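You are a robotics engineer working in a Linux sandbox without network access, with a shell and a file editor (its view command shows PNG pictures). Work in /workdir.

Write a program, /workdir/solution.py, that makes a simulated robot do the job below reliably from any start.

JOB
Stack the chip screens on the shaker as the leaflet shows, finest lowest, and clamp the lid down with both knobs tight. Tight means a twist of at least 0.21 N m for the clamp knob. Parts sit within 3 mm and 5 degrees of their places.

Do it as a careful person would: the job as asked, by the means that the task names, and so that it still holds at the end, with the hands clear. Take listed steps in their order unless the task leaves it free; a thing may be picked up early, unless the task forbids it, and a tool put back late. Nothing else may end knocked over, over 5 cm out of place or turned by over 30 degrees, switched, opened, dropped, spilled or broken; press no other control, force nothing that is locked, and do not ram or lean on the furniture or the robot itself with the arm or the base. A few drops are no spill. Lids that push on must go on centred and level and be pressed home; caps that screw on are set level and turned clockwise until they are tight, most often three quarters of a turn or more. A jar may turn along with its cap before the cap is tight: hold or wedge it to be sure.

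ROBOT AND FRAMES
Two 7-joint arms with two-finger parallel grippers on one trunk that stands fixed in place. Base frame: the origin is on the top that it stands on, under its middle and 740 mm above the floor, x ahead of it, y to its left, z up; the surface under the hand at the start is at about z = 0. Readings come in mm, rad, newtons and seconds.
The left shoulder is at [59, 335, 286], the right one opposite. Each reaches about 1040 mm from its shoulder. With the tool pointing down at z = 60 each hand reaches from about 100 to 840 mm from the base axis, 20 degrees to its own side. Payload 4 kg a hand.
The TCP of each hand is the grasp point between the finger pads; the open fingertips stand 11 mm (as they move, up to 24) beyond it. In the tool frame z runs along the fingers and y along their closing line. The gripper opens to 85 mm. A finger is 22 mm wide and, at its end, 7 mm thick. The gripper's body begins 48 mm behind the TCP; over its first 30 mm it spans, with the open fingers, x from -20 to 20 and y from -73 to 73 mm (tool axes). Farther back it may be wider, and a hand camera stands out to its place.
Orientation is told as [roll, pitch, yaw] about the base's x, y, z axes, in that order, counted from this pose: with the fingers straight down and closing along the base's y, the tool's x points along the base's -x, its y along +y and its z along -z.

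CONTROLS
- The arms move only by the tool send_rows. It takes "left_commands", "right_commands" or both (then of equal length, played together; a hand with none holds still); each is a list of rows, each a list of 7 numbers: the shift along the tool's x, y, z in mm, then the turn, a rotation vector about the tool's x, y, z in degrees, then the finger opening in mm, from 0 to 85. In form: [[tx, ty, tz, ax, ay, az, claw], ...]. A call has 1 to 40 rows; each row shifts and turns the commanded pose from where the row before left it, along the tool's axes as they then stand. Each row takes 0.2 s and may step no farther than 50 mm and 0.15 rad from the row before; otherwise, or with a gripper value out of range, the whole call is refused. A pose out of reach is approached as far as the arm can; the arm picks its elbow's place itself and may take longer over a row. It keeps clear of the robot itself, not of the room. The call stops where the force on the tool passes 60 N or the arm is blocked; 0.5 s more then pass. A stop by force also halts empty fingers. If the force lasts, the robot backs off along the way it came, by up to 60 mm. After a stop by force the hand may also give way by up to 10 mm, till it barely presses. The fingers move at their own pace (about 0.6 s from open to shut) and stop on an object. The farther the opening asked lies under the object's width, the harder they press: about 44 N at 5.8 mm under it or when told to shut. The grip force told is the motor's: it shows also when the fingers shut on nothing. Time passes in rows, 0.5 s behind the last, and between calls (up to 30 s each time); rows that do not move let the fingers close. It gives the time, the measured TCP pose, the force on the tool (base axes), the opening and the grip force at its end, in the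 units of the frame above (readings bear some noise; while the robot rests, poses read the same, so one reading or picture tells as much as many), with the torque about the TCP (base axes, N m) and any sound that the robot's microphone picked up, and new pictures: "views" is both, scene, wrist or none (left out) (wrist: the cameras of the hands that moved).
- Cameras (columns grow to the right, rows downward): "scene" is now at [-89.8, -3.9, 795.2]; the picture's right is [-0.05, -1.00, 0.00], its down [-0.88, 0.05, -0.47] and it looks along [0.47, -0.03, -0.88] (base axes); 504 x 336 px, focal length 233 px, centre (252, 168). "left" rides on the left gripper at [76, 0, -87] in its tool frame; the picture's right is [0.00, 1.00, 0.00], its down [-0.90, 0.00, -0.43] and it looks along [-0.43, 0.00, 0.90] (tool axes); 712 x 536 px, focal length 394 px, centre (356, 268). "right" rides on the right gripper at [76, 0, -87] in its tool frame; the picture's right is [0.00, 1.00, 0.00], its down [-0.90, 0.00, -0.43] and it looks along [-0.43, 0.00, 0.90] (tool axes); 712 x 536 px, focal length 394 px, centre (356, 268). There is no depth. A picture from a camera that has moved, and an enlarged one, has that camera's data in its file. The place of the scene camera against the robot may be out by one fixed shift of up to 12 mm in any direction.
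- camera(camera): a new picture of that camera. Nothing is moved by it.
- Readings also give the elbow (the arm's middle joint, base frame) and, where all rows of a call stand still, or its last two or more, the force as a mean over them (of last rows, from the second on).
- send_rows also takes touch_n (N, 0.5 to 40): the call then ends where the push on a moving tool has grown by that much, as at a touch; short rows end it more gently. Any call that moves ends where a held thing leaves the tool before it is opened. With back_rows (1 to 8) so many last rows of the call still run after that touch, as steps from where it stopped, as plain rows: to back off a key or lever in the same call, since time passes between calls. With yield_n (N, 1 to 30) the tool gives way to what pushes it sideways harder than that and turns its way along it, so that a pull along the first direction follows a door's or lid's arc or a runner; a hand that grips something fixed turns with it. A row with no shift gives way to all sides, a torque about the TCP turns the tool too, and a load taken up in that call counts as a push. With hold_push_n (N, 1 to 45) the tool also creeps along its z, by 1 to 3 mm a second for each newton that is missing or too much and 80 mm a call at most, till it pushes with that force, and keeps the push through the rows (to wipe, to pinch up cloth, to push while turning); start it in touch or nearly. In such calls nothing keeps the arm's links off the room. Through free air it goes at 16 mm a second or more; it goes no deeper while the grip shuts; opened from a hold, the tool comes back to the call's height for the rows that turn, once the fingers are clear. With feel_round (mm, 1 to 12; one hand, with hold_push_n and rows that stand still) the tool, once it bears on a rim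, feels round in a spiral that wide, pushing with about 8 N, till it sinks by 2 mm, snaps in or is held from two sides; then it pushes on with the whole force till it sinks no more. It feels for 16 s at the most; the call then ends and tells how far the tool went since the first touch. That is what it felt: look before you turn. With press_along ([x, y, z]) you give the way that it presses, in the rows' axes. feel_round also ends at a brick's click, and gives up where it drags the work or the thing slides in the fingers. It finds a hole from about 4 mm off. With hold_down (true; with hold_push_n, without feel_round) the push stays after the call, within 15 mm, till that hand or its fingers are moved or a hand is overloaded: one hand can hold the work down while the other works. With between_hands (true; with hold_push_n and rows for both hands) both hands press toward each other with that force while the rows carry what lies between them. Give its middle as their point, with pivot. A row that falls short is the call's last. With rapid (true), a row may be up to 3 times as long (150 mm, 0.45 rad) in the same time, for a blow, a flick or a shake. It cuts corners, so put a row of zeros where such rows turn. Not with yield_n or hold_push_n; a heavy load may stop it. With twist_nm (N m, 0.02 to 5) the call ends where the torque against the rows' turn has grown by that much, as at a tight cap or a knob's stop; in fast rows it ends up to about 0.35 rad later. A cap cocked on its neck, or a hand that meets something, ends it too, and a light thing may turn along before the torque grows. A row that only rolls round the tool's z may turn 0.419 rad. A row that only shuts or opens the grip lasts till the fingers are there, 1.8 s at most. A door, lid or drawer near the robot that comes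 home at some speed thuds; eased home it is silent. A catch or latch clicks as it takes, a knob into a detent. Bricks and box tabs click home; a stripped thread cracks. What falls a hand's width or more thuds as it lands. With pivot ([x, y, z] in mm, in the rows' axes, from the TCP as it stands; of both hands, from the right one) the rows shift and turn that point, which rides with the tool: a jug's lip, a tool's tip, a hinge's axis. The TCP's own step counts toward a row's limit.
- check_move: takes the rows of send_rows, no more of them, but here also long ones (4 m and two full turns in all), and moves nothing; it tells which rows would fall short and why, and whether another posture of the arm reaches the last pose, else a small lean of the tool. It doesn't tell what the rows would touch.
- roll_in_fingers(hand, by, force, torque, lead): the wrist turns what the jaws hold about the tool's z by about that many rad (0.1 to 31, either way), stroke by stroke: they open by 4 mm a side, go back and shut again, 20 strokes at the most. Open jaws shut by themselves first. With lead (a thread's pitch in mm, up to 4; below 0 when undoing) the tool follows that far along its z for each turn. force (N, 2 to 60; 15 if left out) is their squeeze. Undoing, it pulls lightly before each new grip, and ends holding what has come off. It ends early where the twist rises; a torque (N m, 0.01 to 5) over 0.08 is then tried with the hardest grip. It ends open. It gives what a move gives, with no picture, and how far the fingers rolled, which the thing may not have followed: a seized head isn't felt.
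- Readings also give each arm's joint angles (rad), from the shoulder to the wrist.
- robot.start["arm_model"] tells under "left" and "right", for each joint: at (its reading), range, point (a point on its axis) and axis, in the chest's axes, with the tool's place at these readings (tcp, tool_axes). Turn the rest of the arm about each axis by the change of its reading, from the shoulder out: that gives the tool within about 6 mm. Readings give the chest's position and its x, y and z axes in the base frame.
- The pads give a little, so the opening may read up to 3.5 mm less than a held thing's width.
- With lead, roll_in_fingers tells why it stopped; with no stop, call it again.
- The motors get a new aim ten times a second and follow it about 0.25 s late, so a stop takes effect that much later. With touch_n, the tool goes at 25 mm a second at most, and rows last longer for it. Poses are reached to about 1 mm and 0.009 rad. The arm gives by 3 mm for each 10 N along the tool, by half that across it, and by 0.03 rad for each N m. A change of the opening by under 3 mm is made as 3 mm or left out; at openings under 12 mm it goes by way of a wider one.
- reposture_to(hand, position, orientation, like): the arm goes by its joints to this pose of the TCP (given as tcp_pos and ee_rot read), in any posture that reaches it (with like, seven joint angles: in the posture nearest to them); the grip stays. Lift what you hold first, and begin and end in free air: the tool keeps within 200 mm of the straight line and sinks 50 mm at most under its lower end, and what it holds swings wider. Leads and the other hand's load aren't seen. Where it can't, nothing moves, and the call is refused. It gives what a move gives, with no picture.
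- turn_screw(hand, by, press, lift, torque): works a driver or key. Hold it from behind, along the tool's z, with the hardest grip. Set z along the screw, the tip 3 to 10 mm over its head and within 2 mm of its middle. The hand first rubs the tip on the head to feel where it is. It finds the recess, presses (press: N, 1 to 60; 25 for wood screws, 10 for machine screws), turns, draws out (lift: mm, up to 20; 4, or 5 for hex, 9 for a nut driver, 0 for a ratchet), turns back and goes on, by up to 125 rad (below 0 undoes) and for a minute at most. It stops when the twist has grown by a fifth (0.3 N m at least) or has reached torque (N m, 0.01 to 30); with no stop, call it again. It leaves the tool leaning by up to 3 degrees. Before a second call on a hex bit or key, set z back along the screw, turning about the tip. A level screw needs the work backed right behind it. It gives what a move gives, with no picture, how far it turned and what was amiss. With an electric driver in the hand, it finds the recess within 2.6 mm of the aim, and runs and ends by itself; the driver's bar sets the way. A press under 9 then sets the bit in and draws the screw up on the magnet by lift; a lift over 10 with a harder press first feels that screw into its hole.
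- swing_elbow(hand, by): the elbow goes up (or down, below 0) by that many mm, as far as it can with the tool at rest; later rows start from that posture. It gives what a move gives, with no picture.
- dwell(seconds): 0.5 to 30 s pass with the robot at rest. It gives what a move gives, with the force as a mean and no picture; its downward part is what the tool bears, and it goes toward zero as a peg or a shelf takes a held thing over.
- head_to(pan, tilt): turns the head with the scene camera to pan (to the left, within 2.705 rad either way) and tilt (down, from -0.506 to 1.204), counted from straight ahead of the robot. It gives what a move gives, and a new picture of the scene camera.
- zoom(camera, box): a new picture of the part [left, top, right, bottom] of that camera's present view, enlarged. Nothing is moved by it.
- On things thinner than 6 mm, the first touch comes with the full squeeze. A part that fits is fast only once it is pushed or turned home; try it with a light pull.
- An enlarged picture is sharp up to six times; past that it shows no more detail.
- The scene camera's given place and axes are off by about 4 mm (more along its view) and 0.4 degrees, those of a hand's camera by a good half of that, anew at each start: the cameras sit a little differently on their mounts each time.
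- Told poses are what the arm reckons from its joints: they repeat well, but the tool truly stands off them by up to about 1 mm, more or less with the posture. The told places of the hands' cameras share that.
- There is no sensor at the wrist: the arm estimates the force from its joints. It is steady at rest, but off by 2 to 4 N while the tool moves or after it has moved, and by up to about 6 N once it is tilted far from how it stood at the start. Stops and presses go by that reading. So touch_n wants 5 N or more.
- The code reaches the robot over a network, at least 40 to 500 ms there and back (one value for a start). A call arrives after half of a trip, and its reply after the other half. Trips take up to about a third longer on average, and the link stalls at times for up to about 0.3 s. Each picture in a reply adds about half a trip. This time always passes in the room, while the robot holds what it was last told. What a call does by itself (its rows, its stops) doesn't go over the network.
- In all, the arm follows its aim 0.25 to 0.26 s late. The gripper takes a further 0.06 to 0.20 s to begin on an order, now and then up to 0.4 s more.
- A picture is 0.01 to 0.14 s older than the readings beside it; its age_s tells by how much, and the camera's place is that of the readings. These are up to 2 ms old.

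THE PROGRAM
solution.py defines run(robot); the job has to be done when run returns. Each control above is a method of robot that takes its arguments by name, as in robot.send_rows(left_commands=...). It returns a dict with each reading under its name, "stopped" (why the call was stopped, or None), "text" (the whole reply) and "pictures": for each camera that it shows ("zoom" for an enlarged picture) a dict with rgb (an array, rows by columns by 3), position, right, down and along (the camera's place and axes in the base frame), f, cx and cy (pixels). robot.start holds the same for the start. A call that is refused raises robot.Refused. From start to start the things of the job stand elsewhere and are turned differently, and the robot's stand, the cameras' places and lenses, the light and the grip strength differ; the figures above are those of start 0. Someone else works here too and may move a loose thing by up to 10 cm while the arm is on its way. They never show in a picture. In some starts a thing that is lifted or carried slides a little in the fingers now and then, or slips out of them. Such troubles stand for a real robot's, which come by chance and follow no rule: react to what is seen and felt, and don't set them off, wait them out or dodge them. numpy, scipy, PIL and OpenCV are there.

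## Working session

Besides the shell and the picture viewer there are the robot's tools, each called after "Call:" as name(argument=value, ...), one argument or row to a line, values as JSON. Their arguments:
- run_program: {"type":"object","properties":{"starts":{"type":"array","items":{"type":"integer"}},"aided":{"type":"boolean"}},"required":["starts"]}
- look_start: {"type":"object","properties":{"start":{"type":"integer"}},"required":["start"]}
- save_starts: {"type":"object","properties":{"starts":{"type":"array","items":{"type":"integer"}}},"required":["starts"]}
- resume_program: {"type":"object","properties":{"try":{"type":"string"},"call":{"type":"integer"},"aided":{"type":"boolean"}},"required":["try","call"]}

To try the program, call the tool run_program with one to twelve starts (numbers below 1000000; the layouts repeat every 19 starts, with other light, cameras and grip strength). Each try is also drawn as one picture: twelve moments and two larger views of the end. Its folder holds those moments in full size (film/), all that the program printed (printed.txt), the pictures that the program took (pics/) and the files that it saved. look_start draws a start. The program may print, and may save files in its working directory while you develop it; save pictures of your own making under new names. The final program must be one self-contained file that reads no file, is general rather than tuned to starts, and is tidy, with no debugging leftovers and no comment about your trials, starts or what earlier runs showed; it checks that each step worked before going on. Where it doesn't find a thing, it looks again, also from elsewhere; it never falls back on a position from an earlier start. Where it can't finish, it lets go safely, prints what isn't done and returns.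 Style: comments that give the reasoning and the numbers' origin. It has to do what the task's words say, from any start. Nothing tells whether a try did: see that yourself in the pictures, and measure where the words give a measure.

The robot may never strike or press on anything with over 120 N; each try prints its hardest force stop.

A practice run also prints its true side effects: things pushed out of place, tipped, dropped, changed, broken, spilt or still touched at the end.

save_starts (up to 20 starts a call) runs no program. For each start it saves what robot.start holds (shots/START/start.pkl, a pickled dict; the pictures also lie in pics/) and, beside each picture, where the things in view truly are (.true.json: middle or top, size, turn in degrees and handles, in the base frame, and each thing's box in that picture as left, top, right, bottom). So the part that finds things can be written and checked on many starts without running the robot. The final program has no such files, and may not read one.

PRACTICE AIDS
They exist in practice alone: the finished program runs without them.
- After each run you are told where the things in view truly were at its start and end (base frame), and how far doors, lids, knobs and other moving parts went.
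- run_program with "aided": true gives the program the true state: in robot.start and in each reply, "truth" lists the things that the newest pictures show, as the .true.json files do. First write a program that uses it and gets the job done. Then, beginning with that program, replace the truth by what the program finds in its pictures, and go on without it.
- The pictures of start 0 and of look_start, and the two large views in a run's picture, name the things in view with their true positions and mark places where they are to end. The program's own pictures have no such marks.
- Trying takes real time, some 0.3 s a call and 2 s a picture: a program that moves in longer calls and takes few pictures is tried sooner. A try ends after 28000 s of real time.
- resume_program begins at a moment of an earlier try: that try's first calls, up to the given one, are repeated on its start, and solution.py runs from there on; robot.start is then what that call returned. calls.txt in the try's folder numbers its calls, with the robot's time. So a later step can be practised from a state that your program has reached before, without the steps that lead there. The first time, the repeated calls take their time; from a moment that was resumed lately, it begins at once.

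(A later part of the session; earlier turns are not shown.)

```bash
cd /workdir; ls; ls src dev runs; cat src/1_geometry.py
```

```text
dev
pics
runs
shots
solution.py
src
start0
dev:
base.py
lib.py
mont.py
vis.py

runs:
002_start1
003_start1
004_start1
005_start1
006_start1
007_start1
008_start1
009_start1
010_start1
011_start1
012_start1

src:
1_geometry.py
2_vision.py
"""Stack the chip screens on the shaker as the leaflet shows, and clamp the lid down.

The leaflet's order: catch pan; blue, green, yellow and red screen (finest first, size
labels to the front); lid; clamp bar; two washers; two knobs.

The hand cameras find every part by its colour and fit its outline.  The right hand,
whose camera is first calibrated on the shaker, does all the fitting together.  A part
that it cannot take in a useful grip is first put down on a free spot, by either hand.
Each part is measured on the table, in the fingers and in its place.

Units are mm, rad, N and s; a pose is a 4 x 4 matrix in the base frame.
"""
import itertools
import math
from dataclasses import dataclass, field

import cv2
import numpy as np
from scipy.optimize import least_squares
from scipy.spatial.transform import Rotation

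QUARTER = math.pi / 2
TURN = 2 * math.pi


class Setback(Exception):
    """A step did not work; it may be tried again."""


class GiveUp(Exception):
    """The job cannot be finished."""


# ---------------------------------------------------------------- poses

TOOL_DOWN = np.diag([-1.0, 1.0, -1.0])   # the tool's axes at roll = pitch = yaw = 0


def rotation(vector):
    return cv2.Rodrigues(np.array(vector, float))[0]


def rotation_vector(matrix):
    return Rotation.from_matrix(matrix[:3, :3]).as_rotvec()


def pose(origin=(0, 0, 0), yaw=0.0, axes=None):
    out = np.eye(4)
    out[:3, :3] = rotation([0, 0, yaw]) if axes is None else axes
    out[:3, 3] = origin
    return out


def tool_pose(origin, yaw, lean=0.0):
    """Fingers down and camera looking toward yaw; lean tips the tool about its closing line."""
    return pose(origin, axes=rotation([0, 0, yaw]) @ rotation([0, lean, 0]) @ TOOL_DOWN)


def inverse(frame):
    return pose(-frame[:3, :3].T @ frame[:3, 3], axes=frame[:3, :3].T)


def carried(frame, points):
    return np.asarray(points, float) @ frame[:3, :3].T + frame[:3, 3]


def shifted(frame, shift):
    return pose(frame[:3, 3] + shift, axes=frame[:3, :3])


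def raised(frame, by):
    return shifted(frame, (0, 0, by))


def heading(frame):
    """The yaw of a part or a tool, told by its y axis."""
    return math.atan2(-frame[0, 1], frame[1, 1])


def tilt(frame):
    return math.acos(np.clip(frame[2, 2], -1, 1))


def apart(a, b):
    """The distance of two poses, seen from above."""
    return math.dist(a[:2, 3], b[:2, 3])


def wrapped(angle, period=TURN):
    return (angle + period / 2) % period - period / 2


def ramp(value, zero, one):
    return np.clip((value - zero) / (one - zero), 0, 1)


def circle(radius, z, count=48):
    angle = np.arange(count) * TURN / count
    return np.stack([radius * np.cos(angle), radius * np.sin(angle), np.full(count, z)], 1)


def block(xs, ys, zs):
    return np.array(list(itertools.product(xs, ys, zs)), float)


def hexagon(flats, corner, z):
    """A hexagon with rounded corners and two flats square to y."""
    middle = np.repeat(np.arange(6), 5) * TURN / 6
    normal = middle + np.tile(np.linspace(-1, 1, 5), 6) * TURN / 12
    reach = (flats / 2 - corner) / math.cos(TURN / 12)
    return np.stack([reach * np.cos(middle) + corner * np.cos(normal),
                     reach * np.sin(middle) + corner * np.sin(normal), np.full(30, z)], 1)


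# ---------------------------------------------------------------- the parts
# Sizes are measured from calibrated close-ups.  A part's frame lies in the middle of its
# underside with z up; a screen's label faces its -x, and the bar lies along its y.

@dataclass(frozen=True, eq=False)
class Kind:
    name: str
    colour: str
    shape: str            # ring, lid, bar, washer or knob
    radius: float         # of the footprint
    height: float
    outline: np.ndarray   # points whose convex hull is the silhouette
    count: int = 1
    labelled: bool = False


SKIRT = 8.0               # pan, screens and lid nest this deep in the rim below
WALL_RADIUS = 58.2        # the middle of the 3.5 mm wall of the pan and the screens
RING = np.vstack([circle(56, 0, 72), circle(60, SKIRT, 72), circle(60, 36, 72)])

PAN = Kind("catch pan", "grey", "ring", 60, 36, RING)
SCREENS = [Kind(colour + " screen", colour, "ring", 60, 36, RING, labelled=True)
           for colour in ("blue", "green", "yellow", "red")]
LID = Kind("lid", "black", "lid", 60, 30,
           np.vstack([circle(56, 0, 72), circle(60, SKIRT, 72), circle(60, 24, 72)]))
BAR = Kind("clamp bar", "metal", "bar", 99, 12,
           block((-13, 13), np.linspace(-98, 98, 15), (0, 12)))
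WASHER = Kind("washer", "orange", "washer", 12, 6,
              np.vstack([circle(12, 0.2), circle(12, 5.8)]), count=2)
KNOB = Kind("knob", "black", "knob", 18, 20,
            np.vstack([circle(9, 0, 24), hexagon(30, 4, 7), hexagon(33, 5.5, 9),
                       hexagon(33, 5.5, 18), hexagon(30, 4, 20)]), count=2)
KINDS = [PAN, *SCREENS, LID, BAR, WASHER, KNOB]

# The shaker's frame lies on the table under the seat ring; its label faces -x.
DECK = 40.0               # the top of its base
ROD_Y, ROD_TOP = 82.0, 244.0
SEAT_RING = np.vstack([circle(64, DECK, 72), circle(64, DECK + 8, 72)])
BOLTS = [np.vstack([circle(4.8, DECK + 2, 18), circle(4.8, DECK + 4, 18)]) + (x, y, 0)
         for x in (-60, 60) for y in (-90, 90)]
ROD_TIP = circle(4, ROD_TOP - 1, 24)
SHAKER = Kind("shaker", "teal", "shaker", 130, DECK,
              np.vstack([block((-75, 75), (-105, 105), (0, DECK - 3))]))
# The leaflet is an easel; its frame lies in the middle of the sheet's foot.
EASEL_DEPTH, EASEL_HEIGHT, EASEL_HALF = 193.0, 265.0, 210.0
LEAFLET = Kind("leaflet", "paper", "leaflet", EASEL_HALF, EASEL_HEIGHT,
               np.vstack([block([0], (-EASEL_HALF, EASEL_HALF), [0]),
                          block([EASEL_DEPTH], (-EASEL_HALF, EASEL_HALF), [EASEL_HEIGHT])]))


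# ---------------------------------------------------------------- the gripper's bulk

CAMERA = np.array([76.0, 0.0, -87.0])   # in the tool's frame
WRIST = 310.0                           # from the TCP back to the wrist's pivot


def fingertip(opening):
    """How far the tips stand beyond the TCP: they swing on 57 mm links, 11 (open) to 24."""
    return math.sqrt(57.0 ** 2 - (opening / 2 - 5) ** 2) - 32.7


def finger_spheres(opening):
    """Rows of x, y, z and radius that cover the fingers and their links (tool frame)."""
    gap, tip = opening / 2, fingertip(opening)
    knuckle = np.array([gap + 19, tip - 52])
    link = np.array([55 + opening / 12, -63 - opening * 0.28])
    one = [(x, gap + 4, tip - 4, 4) for x in (-7, 0, 7)]
    for x in (-6, 6):
        one += [(x, gap + 7, tip - back, 7) for back in (13, 24, 35)]
        one += [(x, *(knuckle + share * (link - knuckle)), 14) for share in (0, 0.5, 1)]
        one += [(x, gap / 2 + 8, tip / 2 - 58, 14)]
    one = np.array(one)
    return np.vstack([one, one * (1, -1, 1, 1)])


BODY_SPHERES = np.array(
    [(0, -22, -70, 24), (0, 22, -70, 24), (-42, 0, -100, 22)]        # housing
    + [(0, 0, -z, 41) for z in range(110, 290, 35)] + [(0, 0, -WRIST, 55)]   # wrist
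    + [(82, 0, -102, 26), (55, 0, -112, 12)]                         # camera and strut
    + [(55, y, -152, 24) for y in (-28, 0, 28)], float)              # the wrist's module
```

```bash
cd /workdir; cat src/2_vision.py; cat dev/lib.py; cat /tmp/d.py
```

```text
# ---------------------------------------------------------------- pictures

CELL = 2.0                                    # of the maps seen from above
MAP_ORIGIN, MAP_SHAPE = (-100.0, -950.0), (450, 900)   # rows run along x, columns along y
MAP_TO_BASE = np.array([[0, CELL, MAP_ORIGIN[0]], [CELL, 0, MAP_ORIGIN[1]], [0, 0, 1]])


def table_tint(chroma, lightness, guess):
    """The table's chroma and lightness in a picture: the mode near a guess, or the commonest."""
    lit = lightness > math.log(60)
    chroma, lightness = chroma[lit], lightness[lit]
    if guess is None:
        counts, cools, greens = np.histogram2d(*chroma.T, bins=(40, 20),
                                               range=((-0.75, 0.05), (-0.2, 0.2)))
        counts = cv2.GaussianBlur(counts, (0, 0), 1)
        # The leaflet and the wall may fill as much of the picture, but both are cooler.
        peaks = np.argwhere((counts == cv2.dilate(counts, np.ones((5, 5))))
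                            & (counts > 0.4 * counts.max()))
        guess = np.array([cools[peaks[0, 0]], greens[peaks[0, 1]]]) + 0.01
    tint = guess
    for width in (0.07, 0.06, 0.05, 0.04, 0.04):
        near = np.linalg.norm(chroma - tint, axis=1) < width
        if near.sum() < 100:
            return guess, float(np.percentile(lightness, 75)) if len(lightness) else 5.0
        tint = np.median(chroma[near], 0)
    return tint, float(np.percentile(lightness[near], 60))


class Picture:
    """A hand camera's picture, with its colours told apart relative to the table's.

    Ratios of the channels, as differences of logarithms, stay the same in shadow, and
    taking the table's away removes the camera's colour cast and exposure.
    """

    def __init__(self, data, mount=np.eye(4), tint=None):
        axes = np.stack([data["right"], data["down"], data["along"]], 1)
        self.told = pose(data["position"], axes=Rotation.from_matrix(axes).as_matrix())
        self.frame = self.told @ mount
        self.focal = data["f"]
        self.centre = np.array([data["cx"], data["cy"]]) - 0.5   # pixel middles are whole
        self.rgb = cv2.GaussianBlur(np.asarray(data["rgb"], np.float32), (0, 0), 0.8)
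        red, green, blue = cv2.split(np.log(self.rgb + 4))
        chroma = np.dstack([blue - red, green - (red + blue) / 2])
        lightness = (red + green + blue) / 3
        self.tint, level = table_tint(chroma[::4, ::4], lightness[::4, ::4], tint)
        self.cool, self.green = cv2.split((chroma - self.tint).astype(np.float32))
        self.light = lightness - np.float32(level)
        self.clear = np.ones(self.light.shape, np.float32)   # 0 where the robot is in the way
        self.classes = {}

    def colour(self, name):
        """How well each pixel fits a colour, 0 to 1."""
        if name not in self.classes:
            self.classes[name] = self._classify(name).astype(np.float32)
        return self.classes[name]

    def _classify(self, name):
        cool, green, light = self.cool, self.green, self.light
        if name == "table":
            return ramp(np.hypot(cool, green), 0.085, 0.055) * ramp(light, -1.2, -0.9)
        if name == "bare":
            return 1 - self.colour("teal")
        # Grey things are 0.2 cooler and 0.04 less green than the beige table.
        hues = {"red": (208, 24, 0.6), "orange": (176, 18, 0.6), "yellow": (157, 17, 0.6),
                "green": (66, 32, 0.3), "blue": (-14, 24, 0.5), "teal": (14, 26, 0.24)}
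        if name in hues:
            hue, spread, strength = hues[name]
            off = np.abs(wrapped(np.degrees(np.arctan2(green + 0.04, cool - 0.2)) - hue, 360))
            return (ramp(off, spread + 4, spread - 4)
                    * ramp(np.hypot(cool - 0.2, green + 0.04), 0.75 * strength, 1.1 * strength))
        neutral = (ramp(cool, 0.04, 0.09) * ramp(cool, 0.48, 0.38)
                   * ramp(np.abs(green + 0.04), 0.16, 0.10))
        if name == "black":   # the chroma of very dark pixels is mostly noise
            very_dark = ramp(light, -1.1, -1.4) * ramp(np.hypot(cool - 0.2, green), 0.6, 0.4)
            return np.maximum(neutral * ramp(light, -0.3, -0.5), very_dark)
        darkest = {"grey": -1.1, "metal": -0.9, "paper": -0.15}[name]
        return neutral * ramp(light, darkest - 0.3, darkest + 0.1)

    def project(self, points, frame=None):
        """Pixels and depths of base-frame points."""
        frame = self.frame if frame is None else frame
        local = (points - frame[:3, 3]) @ frame[:3, :3]
        depth = np.maximum(local[..., 2], 5.0)
        return self.centre + self.focal * local[..., :2] / depth[..., None], depth

    def at(self, image, pixels):
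        """Values at a two-dimensional array of pixels; 0 outside the picture."""
        pixels = np.clip(pixels, -9, 9000).astype(np.float32)
        return cv2.remap(image, pixels[..., 0], pixels[..., 1], cv2.INTER_LINEAR)

    def on(self, image, points):
        return self.at(image, self.project(points)[0][None])[0]

    def hide(self, spheres):
        """Mark what these spheres (rows of x, y, z, radius) cover as not to be seen."""
        for *centre, radius in spheres:
            sight = np.array(centre) - self.frame[:3, 3]
            distance = np.linalg.norm(sight)
            if sight @ self.frame[:3, 2] < 0.3 * distance or distance < radius + 5:
                continue
            across = np.linalg.svd(sight[None])[2][1:]
            rim = centre + circle(radius / math.sqrt(1 - (radius / distance) ** 2), 0, 14)[:, :2] @ across
            cv2.fillConvexPoly(self.clear, self.project(rim)[0].clip(-4e3, 4e3).astype(np.int32), 0)

    def from_above(self, image, z):
        """The picture as a map of the level plane at height z."""
        axes, origin = self.frame[:3, :3], self.frame[:3, 3]
        lens = np.array([[self.focal, 0, self.centre[0]], [0, self.focal, self.centre[1]], [0, 0, 1]])
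        plane = axes.T @ np.array([[1, 0, -origin[0]], [0, 1, -origin[1]], [0, 0, z - origin[2]]])
        # Rays flatter than 20 degrees show the table too coarsely, or not at all.
        rows, columns = np.ogrid[:MAP_SHAPE[0], :MAP_SHAPE[1]]
        x, y = MAP_ORIGIN[0] + CELL * rows - origin[0], MAP_ORIGIN[1] + CELL * columns - origin[1]
        steep = x ** 2 + y ** 2 < (2.7 * (origin[2] - z)) ** 2
        ahead = x * plane[2, 0] + y * plane[2, 1] + axes[2, 2] * (z - origin[2]) > 0
        return (steep & ahead) * cv2.warpPerspective(
            image, lens @ plane @ MAP_TO_BASE, MAP_SHAPE[::-1],
            flags=cv2.INTER_LINEAR | cv2.WARP_INVERSE_MAP)


# ---------------------------------------------------------------- fitting outlines

def silhouette(picture, points):
    """Points spread along the outline of a convex body, their pixels and outward normals."""
    pixels = picture.project(points)[0]
    order = cv2.convexHull(pixels.astype(np.float32), returnPoints=False)[:, 0]
    after = np.roll(order, -1)
    sides = pixels[after] - pixels[order]
    lengths = np.linalg.norm(sides, axis=1) + 1e-9
    ends = np.cumsum(lengths)
    count = int(np.clip(ends[-1] / 3, 16, 240))
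    along = (np.arange(count) + 0.5) * ends[-1] / count
    side = np.searchsorted(ends, along)
    share = 1 - (ends[side] - along) / lengths[side]
    spots = points[order[side]] + share[:, None] * (points[after[side]] - points[order[side]])
    seen = picture.project(spots)[0]
    normals = sides[side, ::-1] * (1, -1) / lengths[side, None]
    normals *= np.sign(np.sum(normals * (seen - seen.mean(0))))
    return spots, seen, normals


def find_edges(picture, colour, pixels, normals, reach):
    """Look along each normal for the step out of the colour.

    The colour tells which step is meant, the plain contrast tells just where it lies.
    Gives the offsets in pixels, where one was found, and where the view was clear.
    """
    steps = np.arange(-reach - 2.5, reach + 2.6, 0.5)
    lines = pixels[:, None] + steps[None, :, None] * normals[:, None]
    rgb = picture.at(picture.rgb, lines)
    member = picture.at(picture.colour(colour), lines)
    clear = picture.at(picture.clear, lines) > 0.99
    contrast = np.linalg.norm(rgb[:, 6:-4] - rgb[:, 4:-6], axis=2)
    leaves = np.clip(member[:, :-10] - member[:, 10:], 0, 1) * clear[:, :-10] * clear[:, 10:]
    steps = steps[5:-5]
    score = np.sqrt(contrast) * leaves * (1 - 0.3 * np.abs(steps) / reach)
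    row, best = np.arange(len(pixels))[:, None], score.argmax(1)[:, None]
    found = (leaves[row, best] > 0.3) & (contrast[row, best] > 4)
    close = np.clip(best + np.arange(-3, 4), 1, len(steps) - 2)
    peak = close[row, contrast[row, close].argmax(1)[:, None]]
    before, here, after = (contrast[row, peak + k] for k in (-1, 0, 1))
    between = np.clip((before - after) / np.minimum(before - 2 * here + after, -1e-6) / 2, -1, 1)
    middle = clear.shape[1] // 2
    return (steps[peak] + between / 2)[:, 0], found[:, 0], clear[:, middle - 5] & clear[:, middle + 5]


@dataclass
class Fit:
    pose: np.ndarray
    support: float      # the share of the outline in clear view that has an edge right on it
    in_view: float      # the share of the outline that is in clear view
    on_table: float     # the share of that with bare table just outside
    error: float        # of the edges, mm


def fit_outline(picture, kind, start, freedom, about=None, reach=10.0):
    """Move a pose until the part's silhouette lies on the picture's edges.

    freedom: how far the pose may be off along and about the axes of the frame `about`
    (the part's own if None).  reach: how far off the outline may lie at first, mm.
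    """
    about = start if about is None else about
    freedom, change, now = np.array(freedom, float), np.zeros(6), start
    for share in (1, 0.8, 0.6, 0.4, 0.25, 0.15, 0, 0):
        spots, pixels, normals = silhouette(picture, carried(now, kind.outline))
        depth = picture.project(spots)[1]
        scale = picture.focal / np.median(depth)
        window = max(2.5, round(share * reach * scale))
        offsets, found, _ = find_edges(picture, kind.colour, pixels, normals, window)
        if found.sum() < 8:
            break
        # How each pixel moves along its normal with a small shift and turn of the part.
        lateral = np.column_stack([normals * picture.focal, -np.sum(normals * (pixels - picture.centre), 1)])
        pull = (lateral / depth[:, None]) @ picture.frame[:3, :3].T @ about[:3, :3]
        lever = carried(inverse(about), spots) - change[:3]
        slopes = (np.hstack([pull, np.cross(lever, pull)]) * freedom)[found]
        offsets, step = offsets[found], np.zeros(6)
        for tolerance in window * np.array([1, 0.5, 0.25, 0.2]):
            weight = 1 / (1 + ((offsets - slopes @ step) / tolerance) ** 2) ** 2
            # Neighbouring edges err alike, so some 10 of them count as one of 0.3 pixels.
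            weighted = slopes.T * weight
            step = np.linalg.solve(weighted @ slopes + np.eye(6),
                                   weighted @ offsets - change / np.maximum(freedom, 1e-9))
        change = change + step * freedom
        now = about @ pose(change[:3], axes=rotation(change[3:])) @ inverse(about) @ start
    return judge(picture, kind, now)


def judge(picture, kind, where):
    spots, pixels, normals = silhouette(picture, carried(where, kind.outline))
    scale = picture.focal / np.median(picture.project(spots)[1])
    offsets, found, clear = find_edges(picture, kind.colour, pixels, normals, max(3, round(2 * scale)))
    close = found & clear & (np.abs(offsets) < max(1.2, 0.7 * scale))
    outside = picture.at(picture.colour("table"), (pixels + normals * (4 + scale))[None])[0]
    seen = max(clear.sum(), 1)
    error = math.sqrt(np.mean(offsets[close] ** 2)) / scale if close.any() else 9.0
    return Fit(where, close.sum() / seen, clear.mean(), float(outside[clear].sum() / seen), error)


def fit_lying(picture, kind, start, reach=8.0):
    """Fit a thing that lies flat: only its place and, if its outline shows that, its yaw."""
    freedom = (30, 30, 0, 0, 0, 0 if kind.shape in ("ring", "lid", "washer") else 0.4)
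    turns = (-0.35, 0, 0.35) if kind is KNOB else (0,)
    fits = [fit_outline(picture, kind, start @ pose(yaw=turn), freedom, reach=reach) for turn in turns]
    return max(fits, key=lambda fit: fit.support - fit.error / 3)


# ---------------------------------------------------------------- finding things

def stencils(kind, yaw):
    """Weights, seen from above, for where a thing's colour should be and where it should not."""
    half = int((kind.radius + 40) / CELL)
    rows, columns = np.mgrid[-half:half + 1, -half:half + 1] * CELL
    x = rows * math.cos(yaw) + columns * math.sin(yaw)
    y = np.abs(columns * math.cos(yaw) - rows * math.sin(yaw))
    if kind is LEAFLET:
        inside = (x > 3) & (x < 30) & (y < EASEL_HALF - 4)
        outside = ((x > -18) & (x < -3) & (y < EASEL_HALF)
                   | (x > 0) & (x < 30) & (y > EASEL_HALF + 10) & (y < EASEL_HALF + 40))
    elif kind in (BAR, SHAKER):
        beyond = np.maximum(np.abs(x) - kind.outline[:, 0].max(), y - kind.outline[:, 1].max())
        inside, outside = (beyond < -3) & (beyond > -20), (beyond > 6) & (beyond < 16)
    else:
        beyond = np.hypot(x, y) - kind.radius
        depth = 5 if kind.labelled else 7 if kind is WASHER else kind.radius
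        inside, outside = (beyond < -0.5) & (beyond > -depth), (beyond > 3) & (beyond < 9)
    return [(part / part.sum()).astype(np.float32) for part in (inside, outside)]


def detect(picture, kind, floor=0.0):
    """All things of a kind that lie flat at this height, best first."""
    signed = (picture.colour(kind.colour) - 0.5) * picture.clear
    top = picture.from_above(signed, floor + (0 if kind is LEAFLET else kind.outline[:, 2].max()))
    # Just outside a thing, either the plane of its top or that of its foot shows the ground.
    around = np.minimum(top, picture.from_above(signed, floor))
    occupied = np.argwhere(top > 0.2)
    if len(occupied) < 10:
        return []
    low = np.maximum(occupied.min(0) - 30, 0)
    window = tuple(slice(a, b) for a, b in zip(low, occupied.max(0) + 30))
    yaws = {BAR: range(-90, 90, 10), SHAKER: range(-45, 46, 9), LEAFLET: range(-12, 13, 3)}
    yaws = np.radians(yaws.get(kind, [0]))
    scores = np.array([sum(sign * cv2.filter2D(image[window], -1, weights, borderType=cv2.BORDER_CONSTANT)
                           for sign, image, weights in zip((1, -1), (top, around), stencils(kind, yaw)))
                       for yaw in yaws])
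    best, fits = scores.max(0), []
    for _ in range(kind.count + 3):
        row, column = np.unravel_index(best.argmax(), best.shape)
        if best[row, column] < 0.38:
            break
        cv2.circle(best, (int(column), int(row)), int(min(kind.radius, 60) / CELL), -1, -1)
        place = MAP_ORIGIN + CELL * (low + (row, column))
        fit = fit_lying(picture, kind, pose((*place, floor), yaws[scores[:, row, column].argmax()]))
        if believable(picture, kind, fit) and all(apart(fit.pose, other.pose) > 15 for other in fits):
            fits.append(fit)
    return sorted(fits, key=lambda fit: -fit.support * fit.in_view)


def believable(picture, kind, fit):
    if kind is LEAFLET:
        return fit.support > 0.4 and fit.in_view > 0.25 and fit.on_table > 0.25
    if fit.support < 0.6 or fit.in_view < 0.5 or fit.on_table < 0.35:
        return False
    if kind in (PAN, LID):
        # Both are colourless and of a size, but the lid is far darker.
        inside = carried(fit.pose, np.vstack([circle(25, 15), circle(40, 15)]))
        light = picture.on(picture.light, inside)[picture.on(picture.clear, inside) > 0.99]
        return len(light) > 10 and (np.median(light) < -0.85) == (kind is LID)
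    return True


def mesh_turn(picture, where):
    """By how much a screen's wires are turned against its pose (+-45 degrees), or None."""
    grid = np.mgrid[-46:46:0.4, -46:46:0.4].transpose(1, 2, 0)
    spots = np.dstack([grid, np.full(grid.shape[:2], 7.0)])
    eye = carried(inverse(where), picture.frame[:3, 3])
    at_rim = spots + (eye - spots) * (36 - 7) / (eye[2] - 7)
    pixels = picture.project(carried(where, spots))[0]
    usable = ((np.linalg.norm(grid, axis=2) < 45) & (np.linalg.norm(at_rim[..., :2], axis=2) < 54)
              & (picture.at(picture.clear, pixels) > 0.99))
    usable = cv2.erode(usable.astype(np.uint8), np.ones((7, 7))) > 0
    if usable.mean() < 0.1:
        return None
    image = picture.at(picture.light, pixels)
    image = (image - cv2.GaussianBlur(image, (0, 0), 8)) * cv2.GaussianBlur(usable * 1.0, (0, 0), 2) * usable
    # The wires make a cross in the spectrum; fourfold angles bring its four arms together.
    power = np.abs(np.fft.fft2(image, (512, 512))) ** 2
    along, across = np.meshgrid(*[np.fft.fftfreq(512, 0.4)] * 2, indexing="ij")
    band = (np.hypot(along, across) > 1 / 22) & (np.hypot(along, across) < 1 / 3)
    weight = power[band] ** 2
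    mean = np.sum(weight * np.exp(4j * np.arctan2(across, along)[band])) / weight.sum()
    return np.angle(mean) / 4 if abs(mean) > 0.6 else None


def label_signs(picture, kind, where):
    """For each quarter turn from the pose's -x: the label is there (1), is not (-1), unseen (0)."""
    angle, z = (a.ravel() for a in np.meshgrid(np.linspace(-0.24, 0.24, 15), np.linspace(18, 26, 5)))
    patch = np.stack([-60 * np.cos(angle), 60 * np.sin(angle), z], 1)
    signs = []
    for quarter in range(4):
        side = where @ pose(yaw=quarter * QUARTER)
        sight = carried(inverse(side), picture.frame[:3, 3]) - (-60, 0, 22)
        spots = carried(side, patch)
        # The 15 mm high label must show at least some 6 pixels high.
        size = 15 * picture.focal * -sight[0] / (sight @ sight)
        if size < 6 or -sight[0] < 0.25 * np.linalg.norm(sight) or picture.on(picture.clear, spots).mean() < 0.8:
            signs.append(0)
            continue
        # Whatever hides the wall also hides the band under the label's place.
        below = carried(side, patch * (1, 1, 0) + (0, 0, 10.5))
        plain, band = (picture.on(picture.colour(kind.colour), p).mean() for p in (spots, below))
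        signs.append(-1 if plain > 0.85 else 1 if plain < 0.35 and band > 0.4 else 0)
    return np.array(signs)
import sys,json,glob,pickle,types,time
import numpy as np
from PIL import Image
src=''.join(open(f).read() for f in sorted(glob.glob('/workdir/src/[0-9]_*.py')))
S=types.ModuleType('S');sys.modules['S']=S;exec(compile(src,'solution.py','exec'),S.__dict__)
globals().update({k:v for k,v in S.__dict__.items() if not k.startswith('__')})
np.set_printoptions(precision=2,suppress=True,linewidth=170)
def raw(path):
    d=json.load(open(path+'.json'))
    for k in('position','right','down','along'): d[k]=np.array(d[k],float)
    d['rgb']=np.array(Image.open(path+'.png').convert('RGB'));return d
CAM_IN_TOOL=pose(CAMERA,axes=Rotation.from_matrix(np.array([[0,1,0],[-.9023,0,-.4311],[-.4311,0,.9023]]).T).as_matrix())
def pic(d,w=85,mount=np.eye(4),tint=None):
    p=Picture(raw(d) if isinstance(d,str) else d,mount,tint);p.tool=p.told@inverse(CAM_IN_TOOL)
    if w is not None:
        s=np.vstack([finger_spheres(w),BODY_SPHERES[:2]]);p.hide(np.column_stack([carried(p.tool,s[:,:3]),s[:,3]+1]))
    return p
def overlay(p,items,out,scale=1,crop=None):
    im=p.rgb.copy();im[p.clear<.5]=im[p.clear<.5]*.7+(60,0,60);im=cv2.resize(im,None,fx=scale,fy=scale,interpolation=cv2.INTER_CUBIC).clip(0,255).astype(np.uint8)
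    for k,T in items:
        pts=k.outline if hasattr(k,'outline') else k
        for u,v in (silhouette(p,carried(T,pts))[1]+.5)*scale:
            if abs(u)<5e3 and abs(v)<5e3: cv2.circle(im,(int(u),int(v)),1 if scale>1 else 0,(255,0,255),-1)
    if crop: im=im[crop[1]*scale:crop[3]*scale,crop[0]*scale:crop[2]*scale]
    Image.fromarray(im).save(out)
TRUE={'catch pan':'catch pan','lid':'screen lid','washer':'nylon washer','knob':'clamp knob'}
import sys;sys.path.insert(0,'/workdir/dev')
from lib import *
t0=time.time();errs=[]
for s in range(19):
    st=pickle.load(open(f'/workdir/shots/{s}/start.pkl','rb'))
    for side in('left','right'):
        p=pic(st['pictures'][side]);T=json.load(open(f'/workdir/shots/{s}/pics/000_{side}.true.json'))['things'];out=[];items=[]
        for k in KINDS+[SHAKER,LEAFLET]:
            fits=detect(p,k);tr=[t for t in T if t['name']==TRUE.get(k.name,k.name)];items+=[(k,f.pose) for f in fits]
            if k in(SHAKER,LEAFLET):
                out+=['%s %s %.0f s%.2f v%.2f'%(k.name,f.pose[:2,3].round(),np.degrees(heading(f.pose)),f.support,f.in_view) for f in fits];continue
            for f in fits:
                d=min([math.dist(t['centre'][:2],f.pose[:2,3]) for t in tr]+[999]);errs.append((d,f.support,f.on_table))
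                if d>8: out.append('FALSE %s %s s%.2f v%.2f t%.2f'%(k.name,f.pose[:2,3].round(),f.support,f.in_view,f.on_table))
            for t in tr:
                if not any(math.dist(t['centre'][:2],f.pose[:2,3])<8 for f in fits):
                    f=fit_lying(p,k,pose((*t['centre'][:2],0),np.radians(t['yaw']+90*(k is BAR))))
                    if f.in_view>.6: out.append('MISS %s s%.2f v%.2f t%.2f'%(k.name,f.support,f.in_view,f.on_table))
        print(s,side[0],p.tint,' | '.join(out));overlay(p,items,f'/tmp/o{s}{side[0]}.png')
print(time.time()-t0,np.percentile(np.array(errs),[0,5,50,95,100],axis=0))
```

```bash
cd /workdir; cat dev/base.py; cat dev/vis.py; cat dev/mont.py
```

```text
import numpy as np, cv2, pickle, math
from scipy.spatial.transform import Rotation as Rot
np.set_printoptions(precision=2,suppress=True,linewidth=170)
R0=np.diag([-1.,1.,-1.])
def rot_of(rpy): return Rot.from_euler('xyz',rpy).as_matrix()@R0
def down(yaw,pitch=0.,roll=0.): return Rot.from_euler('z',yaw).as_matrix()@Rot.from_euler('xy',[roll,pitch]).as_matrix()@R0
def rodr(a,t):
    K=np.array([[0,-a[2],a[1]],[a[2],0,-a[0]],[-a[1],a[0],0]]);return np.eye(3)+np.sin(t)*K+(1-np.cos(t))*K@K
class Kin:
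    def __init__(s,st,side):
        m=st['arm_model'][side];s.at=np.array(m['at']);s.rng=np.array(m['range']);c=np.array(st['chest position'])
        s.pt=np.array(m['point'])+c;s.ax=np.array(m['axis']);s.ax/=np.linalg.norm(s.ax,axis=1)[:,None];s.tcp=np.array(m['tcp'])+c;s.R=np.array(m['tool_axes']).T
    def fk(s,q):
        R=np.eye(3);t=np.zeros(3);P=[];A=[]
        for i in range(7):
            P.append(R@s.pt[i]+t);A.append(R@s.ax[i]);r=rodr(s.ax[i],q[i]-s.at[i]);t=R@(s.pt[i]-r@s.pt[i])+t;R=R@r
        return R@s.tcp+t,R@s.R,np.array(P),np.array(A)
    def step(s,q,p,R):
        for _ in range(4):
            p0,R0_,P,A=s.fk(q);J=np.vstack([np.cross(A,p0-P).T/300,A.T])
            e=np.r_[(p-p0)/300,Rot.from_matrix(R@R0_.T).as_rotvec()]
            q=q+(J.T@np.linalg.solve(J@J.T+1e-6*np.eye(6),e))
        return q
class Arm:
    def __init__(s,robot,side):
        s.r=robot;s.side=side;s.claw=85.;s.take(robot.start);s.sync()
        s.kin=Kin(robot.start,side) if 'arm_model' in robot.start else None
    def take(s,o):
        s.o=o;s.mp=np.array(o[s.side+'_tcp_pos']);s.mR=rot_of(o[s.side+'_ee_rot']);s.q=np.array(o[s.side+'_joint angles']);return o
    def sync(s): s.p=s.mp.copy();s.R=s.mR.copy()
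    def rows(s,p,R,claw=None,step=45.,ang=0.14):
        if claw is not None: s.claw=claw
        p=np.array(p,float);rv=Rot.from_matrix(s.R.T@R).as_rotvec()
        n=max(1,int(math.ceil(max(np.linalg.norm(p-s.p)/step,np.linalg.norm(rv)/ang))))
        d=(p-s.p)/n;out=[];q=s.q
        for i in range(n):
            out.append([*map(float,s.R.T@d),*map(float,np.degrees(rv/n)),float(s.claw)])
            s.R=s.R@Rot.from_rotvec(rv/n).as_matrix()
            if s.kin:
                q=s.kin.step(q,s.p+d*(i+1),s.R);assert (q>s.kin.rng[:,0]).all() and (q<s.kin.rng[:,1]).all(),(p,q)
        s.p=p;return out
    def send(s,rows,**k):
        for i in range(0,len(rows),40):
            o=s.r.send_rows(**{s.side+'_commands':rows[i:i+40]},**k);s.take(o)
            if o['stopped']: print('STOP',o['stopped']);s.sync();break
        if np.linalg.norm(s.mp-s.p)>4: print('short',s.mp-s.p);s.sync()
        return o
    def go(s,p,R=None,claw=None,step=45.,ang=0.14,**k):
        return s.send(s.rows(p,s.R if R is None else R,claw,step,ang),**k)
    def by(s,d,**k): return s.go(s.p+d,**k)
    def grip(s,w,**k): s.claw=w;return s.send([[0,0,0,0,0,0,w]]*2,**k)
    def brief(A,tag=''):
        o=A.o;s=A.side;print(tag,o['t'],s[0],o[s+'_tcp_pos'],o[s+'_ee_rot'],'F',o[s+'_force'],o[s+'_torque'],o[s+'_gripper_width'],o[s+'_finger_force'])
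    def extra(A):
        for l in A.o['text'].split('\n'):
            if not l.startswith(('left_','right_','t:','chest','head','right joints','left joints')): print('   >',l)
    def pic(s): s.take(s.r.camera(camera=s.side)) if 0 else None;return s.r.camera(camera=s.side)
def truth(o,name): return [t for t in o['truth'] if t['name']==name]
def dump(name,obj): pickle.dump(obj,open(name+'.pkl','wb'))
def zoomat(robot,side,pic,P,half):
    q=np.array(P)-pic['position'];z=q@pic['along'];u=pic['cx']+pic['f']*(q@pic['right'])/z;v=pic['cy']+pic['f']*(q@pic['down'])/z
    h=max(half*pic['f']/z,45)
    return robot.zoom(camera=side,box=[max(0,u-h*1.33),max(0,v-h),min(712,u+h*1.33),min(536,v+h)])
def planar(A,p,R):
    k=A.kin;b=k.pt[1];sg=k.ax[0][2]
    w=np.array(p)-R[:,2]*310-b;az=math.atan2(w[1],w[0]);best=None
    for j7 in(-2,0,2):
        q=np.array([az*sg,0.3,0,1.5,0,1.3,j7]);m=np.array([1,1,0,1,1,1,1.])
        for _ in range(60):
            p0,R0_,P,Ax=k.fk(q);J=np.vstack([np.cross(Ax,p0-P).T/300,Ax.T])*m
            e=np.r_[(p-p0)/300,Rot.from_matrix(R@R0_.T).as_rotvec()];d=J.T@np.linalg.solve(J@J.T+1e-4*np.eye(6),e);q=q+d/max(1,np.abs(d).max()/.3)
        q=(q+np.pi)%(2*np.pi)-np.pi
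        if np.abs(e).max()<1e-3 and abs(q[4])<1.5: return q
def repo(A,p,R):
    q=planar(A,np.array(p,float),R);t=A.o['t']
    A.take(A.r.reposture_to(hand=A.side,position=[float(v) for v in p],orientation=[float(v) for v in Rot.from_matrix(R@R0).as_euler('xyz')],like=[float(v) for v in q]));A.sync()
    print('repo',q,A.q,A.mp-p,A.o['t']-t);A.extra()
import numpy as np, json, cv2
from PIL import Image
def load(path):
    d=json.load(open(path+'.json'))
    for k in('position','right','down','along'): d[k]=np.array(d[k],float)
    d['rgb']=np.array(Image.open(path+'.png').convert('RGB'));return d
def ray(c,u,v):
    d=c['along']+c['right']*(u-c['cx'])/c['f']+c['down']*(v-c['cy'])/c['f'];return d/np.linalg.norm(d)
def onz(c,u,v,z):
    d=ray(c,u,v);return c['position']+d*(z-c['position'][2])/d[2]
def proj(c,P):
    q=np.asarray(P,float)-c['position'];z=q@c['along']
    return np.stack([c['cx']+c['f']*(q@c['right'])/z,c['cy']+c['f']*(q@c['down'])/z],-1)
def tri(obs):
    A=np.zeros((3,3));b=np.zeros(3)
    for c,u,v in obs:
        d=ray(c,u,v);M=np.eye(3)-np.outer(d,d);A+=M;b+=M@c['position']
    return np.linalg.solve(A,b)

from scipy.spatial.transform import Rotation as Rot
from scipy.optimize import least_squares
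def axes(c): return np.stack([c['right'],c['down'],c['along']],1)
def corrected(c,k):
    A=axes(c);d=dict(c);d['position']=c['position']+A@k[:3];B=A@Rot.from_rotvec(np.array(k[3:6])/1000).as_matrix()
    d['right'],d['down'],d['along']=B.T;return d
def edges(img,uv,n,reach,pol=None):
    s=np.arange(-reach,reach+.01,.5);t=np.stack([-n[:,1],n[:,0]],1);prof=0
    for o in(-1.5,0,1.5):
        g=(uv[:,None]+s[None,:,None]*n[:,None]+o*t[:,None]-0.5).astype(np.float32)
        prof=prof+cv2.remap(img,g[...,0],g[...,1],cv2.INTER_LINEAR,borderMode=cv2.BORDER_REPLICATE)/3
    d=prof[:,2:]-prof[:,:-2];s=s[1:-1]
    g=np.linalg.norm(d,axis=2) if pol is None else d@np.array(pol)
    i=np.clip(g.argmax(1),1,len(s)-2);r=np.arange(len(uv));a,b,c=g[r,i-1],g[r,i],g[r,i+1]
    off=s[i]+.5*np.clip(.5*(a-c)/np.minimum(a-2*b+c,-1e-6),-1,1)
    H,W=img.shape[:2];ok=(uv[:,0]>reach)&(uv[:,0]<W-reach)&(uv[:,1]>reach)&(uv[:,1]<H-reach)&(b>=a)&(b>=c)
    return off,b*ok
def circ(c,r,a): return np.array(c)+r*np.stack([np.cos(a),np.sin(a),0*a],1)
def normals(c,P,Q):
    uv=proj(c,P);t=proj(c,Q)-uv;t/=np.linalg.norm(t,axis=1)[:,None];return uv,np.stack([t[:,1],-t[:,0]],1)
def draw(c,pts,out,scale=2,col=(255,0,255)):
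    im=cv2.resize(c['rgb'],None,fx=scale,fy=scale,interpolation=cv2.INTER_CUBIC)
    for u,v in pts:
        if abs(u)<5000 and abs(v)<5000: cv2.circle(im,(int(u*scale),int(v*scale)),1,col,-1)
    Image.fromarray(im).save(out)
import sys
from PIL import Image
def mont(out,files,cols=2,rot=0,w=None):
    ims=[Image.open(f).convert('RGB').rotate(rot,expand=True) for f in files]
    if w: ims=[i.resize((w,int(i.height*w/i.width)),Image.LANCZOS) for i in ims]
    W=max(i.width for i in ims);H=max(i.height for i in ims)
    M=Image.new('RGB',(W*cols,H*((len(ims)+cols-1)//cols)))
    for k,i in enumerate(ims): M.paste(i,((k%cols)*W,(k//cols)*H))
    M.save(out);print(M.size)
if __name__=='__main__':
    mont(sys.argv[1],sys.argv[5:],int(sys.argv[2]),int(sys.argv[3]),int(sys.argv[4]) or None)
```

```bash
cd /workdir; for r in runs/*; do echo $r $(ls $r) "pics:" $(ls $r/pics 2>/dev/null | grep -c png); done; ls runs/008_start1/pics | head -80; cat solution.py | tail -60
```

```text
runs/002_start1 pics pics: 3
runs/003_start1 calls.txt film film.png pics printed.txt solution.py pics: 20
runs/004_start1 calls.txt film film.png pics printed.txt solution.py pics: 30
runs/005_start1 film film.png pics printed.txt solution.py pics: 3
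runs/006_start1 calls.txt film film.png pics printed.txt solution.py pics: 26
runs/007_start1 calls.txt film film.png pics printed.txt solution.py pics: 18
runs/008_start1 calls.txt film film.png pics printed.txt solution.py pics: 8
runs/009_start1 calls.txt film film.png pics printed.txt solution.py pics: 3
runs/010_start1 calls.txt film film.png pics printed.txt solution.py pics: 10
runs/011_start1 calls.txt film film.png pics printed.txt solution.py pics: 7
runs/012_start1 calls.txt film film.png pics printed.txt solution.py pics: 15
138_right.json
138_right.png
143_right.json
143_right.png
146_right.json
146_right.png
149_right.json
149_right.png
150_zoom.json
150_zoom.png
151_right.json
151_right.png
154_right.json
154_right.png
156_right.json
156_right.png
        if claw is not None: s.claw=claw
        p=np.array(p,float);rv=Rot.from_matrix(s.R.T@R).as_rotvec()
        n=max(1,int(math.ceil(max(np.linalg.norm(p-s.p)/step,np.linalg.norm(rv)/ang))))
        d=(p-s.p)/n;out=[];q=s.q
        for i in range(n):
            out.append([*map(float,s.R.T@d),*map(float,np.degrees(rv/n)),float(s.claw)])
            s.R=s.R@Rot.from_rotvec(rv/n).as_matrix()
            if s.kin:
                q=s.kin.step(q,s.p+d*(i+1),s.R);assert (q>s.kin.rng[:,0]).all() and (q<s.kin.rng[:,1]).all(),(p,q)
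        s.p=p;return out
    def send(s,rows,**k):
        for i in range(0,len(rows),40):
            o=s.r.send_rows(**{s.side+'_commands':rows[i:i+40]},**k);s.take(o)
            if o['stopped']: print('STOP',o['stopped']);s.sync();break
        if np.linalg.norm(s.mp-s.p)>4: print('short',s.mp-s.p);s.sync()
        return o
    def go(s,p,R=None,claw=None,step=45.,ang=0.14,**k):
        return s.send(s.rows(p,s.R if R is None else R,claw,step,ang),**k)
    def by(s,d,**k): return s.go(s.p+d,**k)
    def grip(s,w,**k): s.claw=w;return s.send([[0,0,0,0,0,0,w]]*2,**k)
    def brief(A,tag=''):
        o=A.o;s=A.side;print(tag,o['t'],s[0],o[s+'_tcp_pos'],o[s+'_ee_rot'],'F',o[s+'_force'],o[s+'_torque'],o[s+'_gripper_width'],o[s+'_finger_force'])
    def extra(A):
        for l in A.o['text'].split('\n'):
            if not l.startswith(('left_','right_','t:','chest','head','right joints','left joints')): print('   >',l)
    def pic(s): s.take(s.r.camera(camera=s.side)) if 0 else None;return s.r.camera(camera=s.side)
def truth(o,name): return [t for t in o['truth'] if t['name']==name]
def dump(name,obj): pickle.dump(obj,open(name+'.pkl','wb'))
def zoomat(robot,side,pic,P,half):
    q=np.array(P)-pic['position'];z=q@pic['along'];u=pic['cx']+pic['f']*(q@pic['right'])/z;v=pic['cy']+pic['f']*(q@pic['down'])/z
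    h=max(half*pic['f']/z,45)
    return robot.zoom(camera=side,box=[max(0,u-h*1.33),max(0,v-h),min(712,u+h*1.33),min(536,v+h)])
def planar(A,p,R):
    k=A.kin;b=k.pt[1];sg=k.ax[0][2]
    w=np.array(p)-R[:,2]*310-b;az=math.atan2(w[1],w[0]);best=None
    for j7 in(-2,0,2):
        q=np.array([az*sg,0.3,0,1.5,0,1.3,j7]);m=np.array([1,1,0,1,1,1,1.])
        for _ in range(60):
            p0,R0_,P,Ax=k.fk(q);J=np.vstack([np.cross(Ax,p0-P).T/300,Ax.T])*m
            e=np.r_[(p-p0)/300,Rot.from_matrix(R@R0_.T).as_rotvec()];d=J.T@np.linalg.solve(J@J.T+1e-4*np.eye(6),e);q=q+d/max(1,np.abs(d).max()/.3)
        q=(q+np.pi)%(2*np.pi)-np.pi
        if np.abs(e).max()<1e-3 and abs(q[4])<1.5: return q
def repo(A,p,R):
    q=planar(A,np.array(p,float),R);t=A.o['t']
    A.take(A.r.reposture_to(hand=A.side,position=[float(v) for v in p],orientation=[float(v) for v in Rot.from_matrix(R@R0).as_euler('xyz')],like=[float(v) for v in q]));A.sync()
    print('repo',q,A.q,A.mp-p,A.o['t']-t);A.extra()
def run(robot):
    R=Arm(robot,'right');L=Arm(robot,'left');H=np.pi/2
    repo(L,[380,300,400],down(-H))
    L.go([380,260,250],down(-H,-1.0));print(L.q,L.o['left_elbow'])
    repo(R,[380,-60,330],down(-H));R.go([300,-40,200],claw=0);robot.camera(camera='left');robot.camera(camera='right');R.brief()
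    R.grip(40);robot.camera(camera='left');robot.camera(camera='right');R.grip(85);robot.camera(camera='left');robot.camera(camera='right');R.brief()
    R.go([300,-40,200],down(0),claw=30);robot.camera(camera='left');R.brief()
    R.go([300,-40,330],down(-H),claw=85);R.go([400,-400,400])
    L.go([330,260,250],down(-2.4,-0.9),views='wrist');print(L.q)
    L.go([380,300,400],down(-H))
    R.go([300,-40,330],down(-2.0));R.go([280,-20,250],down(-3.0,-0.6),views='wrist');print(R.q)
    R.go([300,-40,330],down(-H));R.go([301,-330,330]);R.go([301,-330,100],down(-H),views='wrist');p=R.o['pictures']['right'];zoomat(robot,'right',p,[301,-330,10],25);zoomat(robot,'right',p,[284,-251,3],20)
    R.go([301,-330,330]);R.go([250,-500,200],down(-H,-0.5));R.go([250,-480,60],down(-H,-0.8),views='wrist');p=R.o['pictures']['right'];print(R.q)
    R.go([250,-500,200],down(-H,-0.5));R.go([300,-500,360],down(-H));repo(R,[300,-480,360],down(1.4));R.go([300,-460,150],down(1.4,-0.3));R.go([290,-400,70],down(1.4,-0.7),views='wrist');p=R.o['pictures']['right'];zoomat(robot,'right',p,[301,-330,10],25)
```

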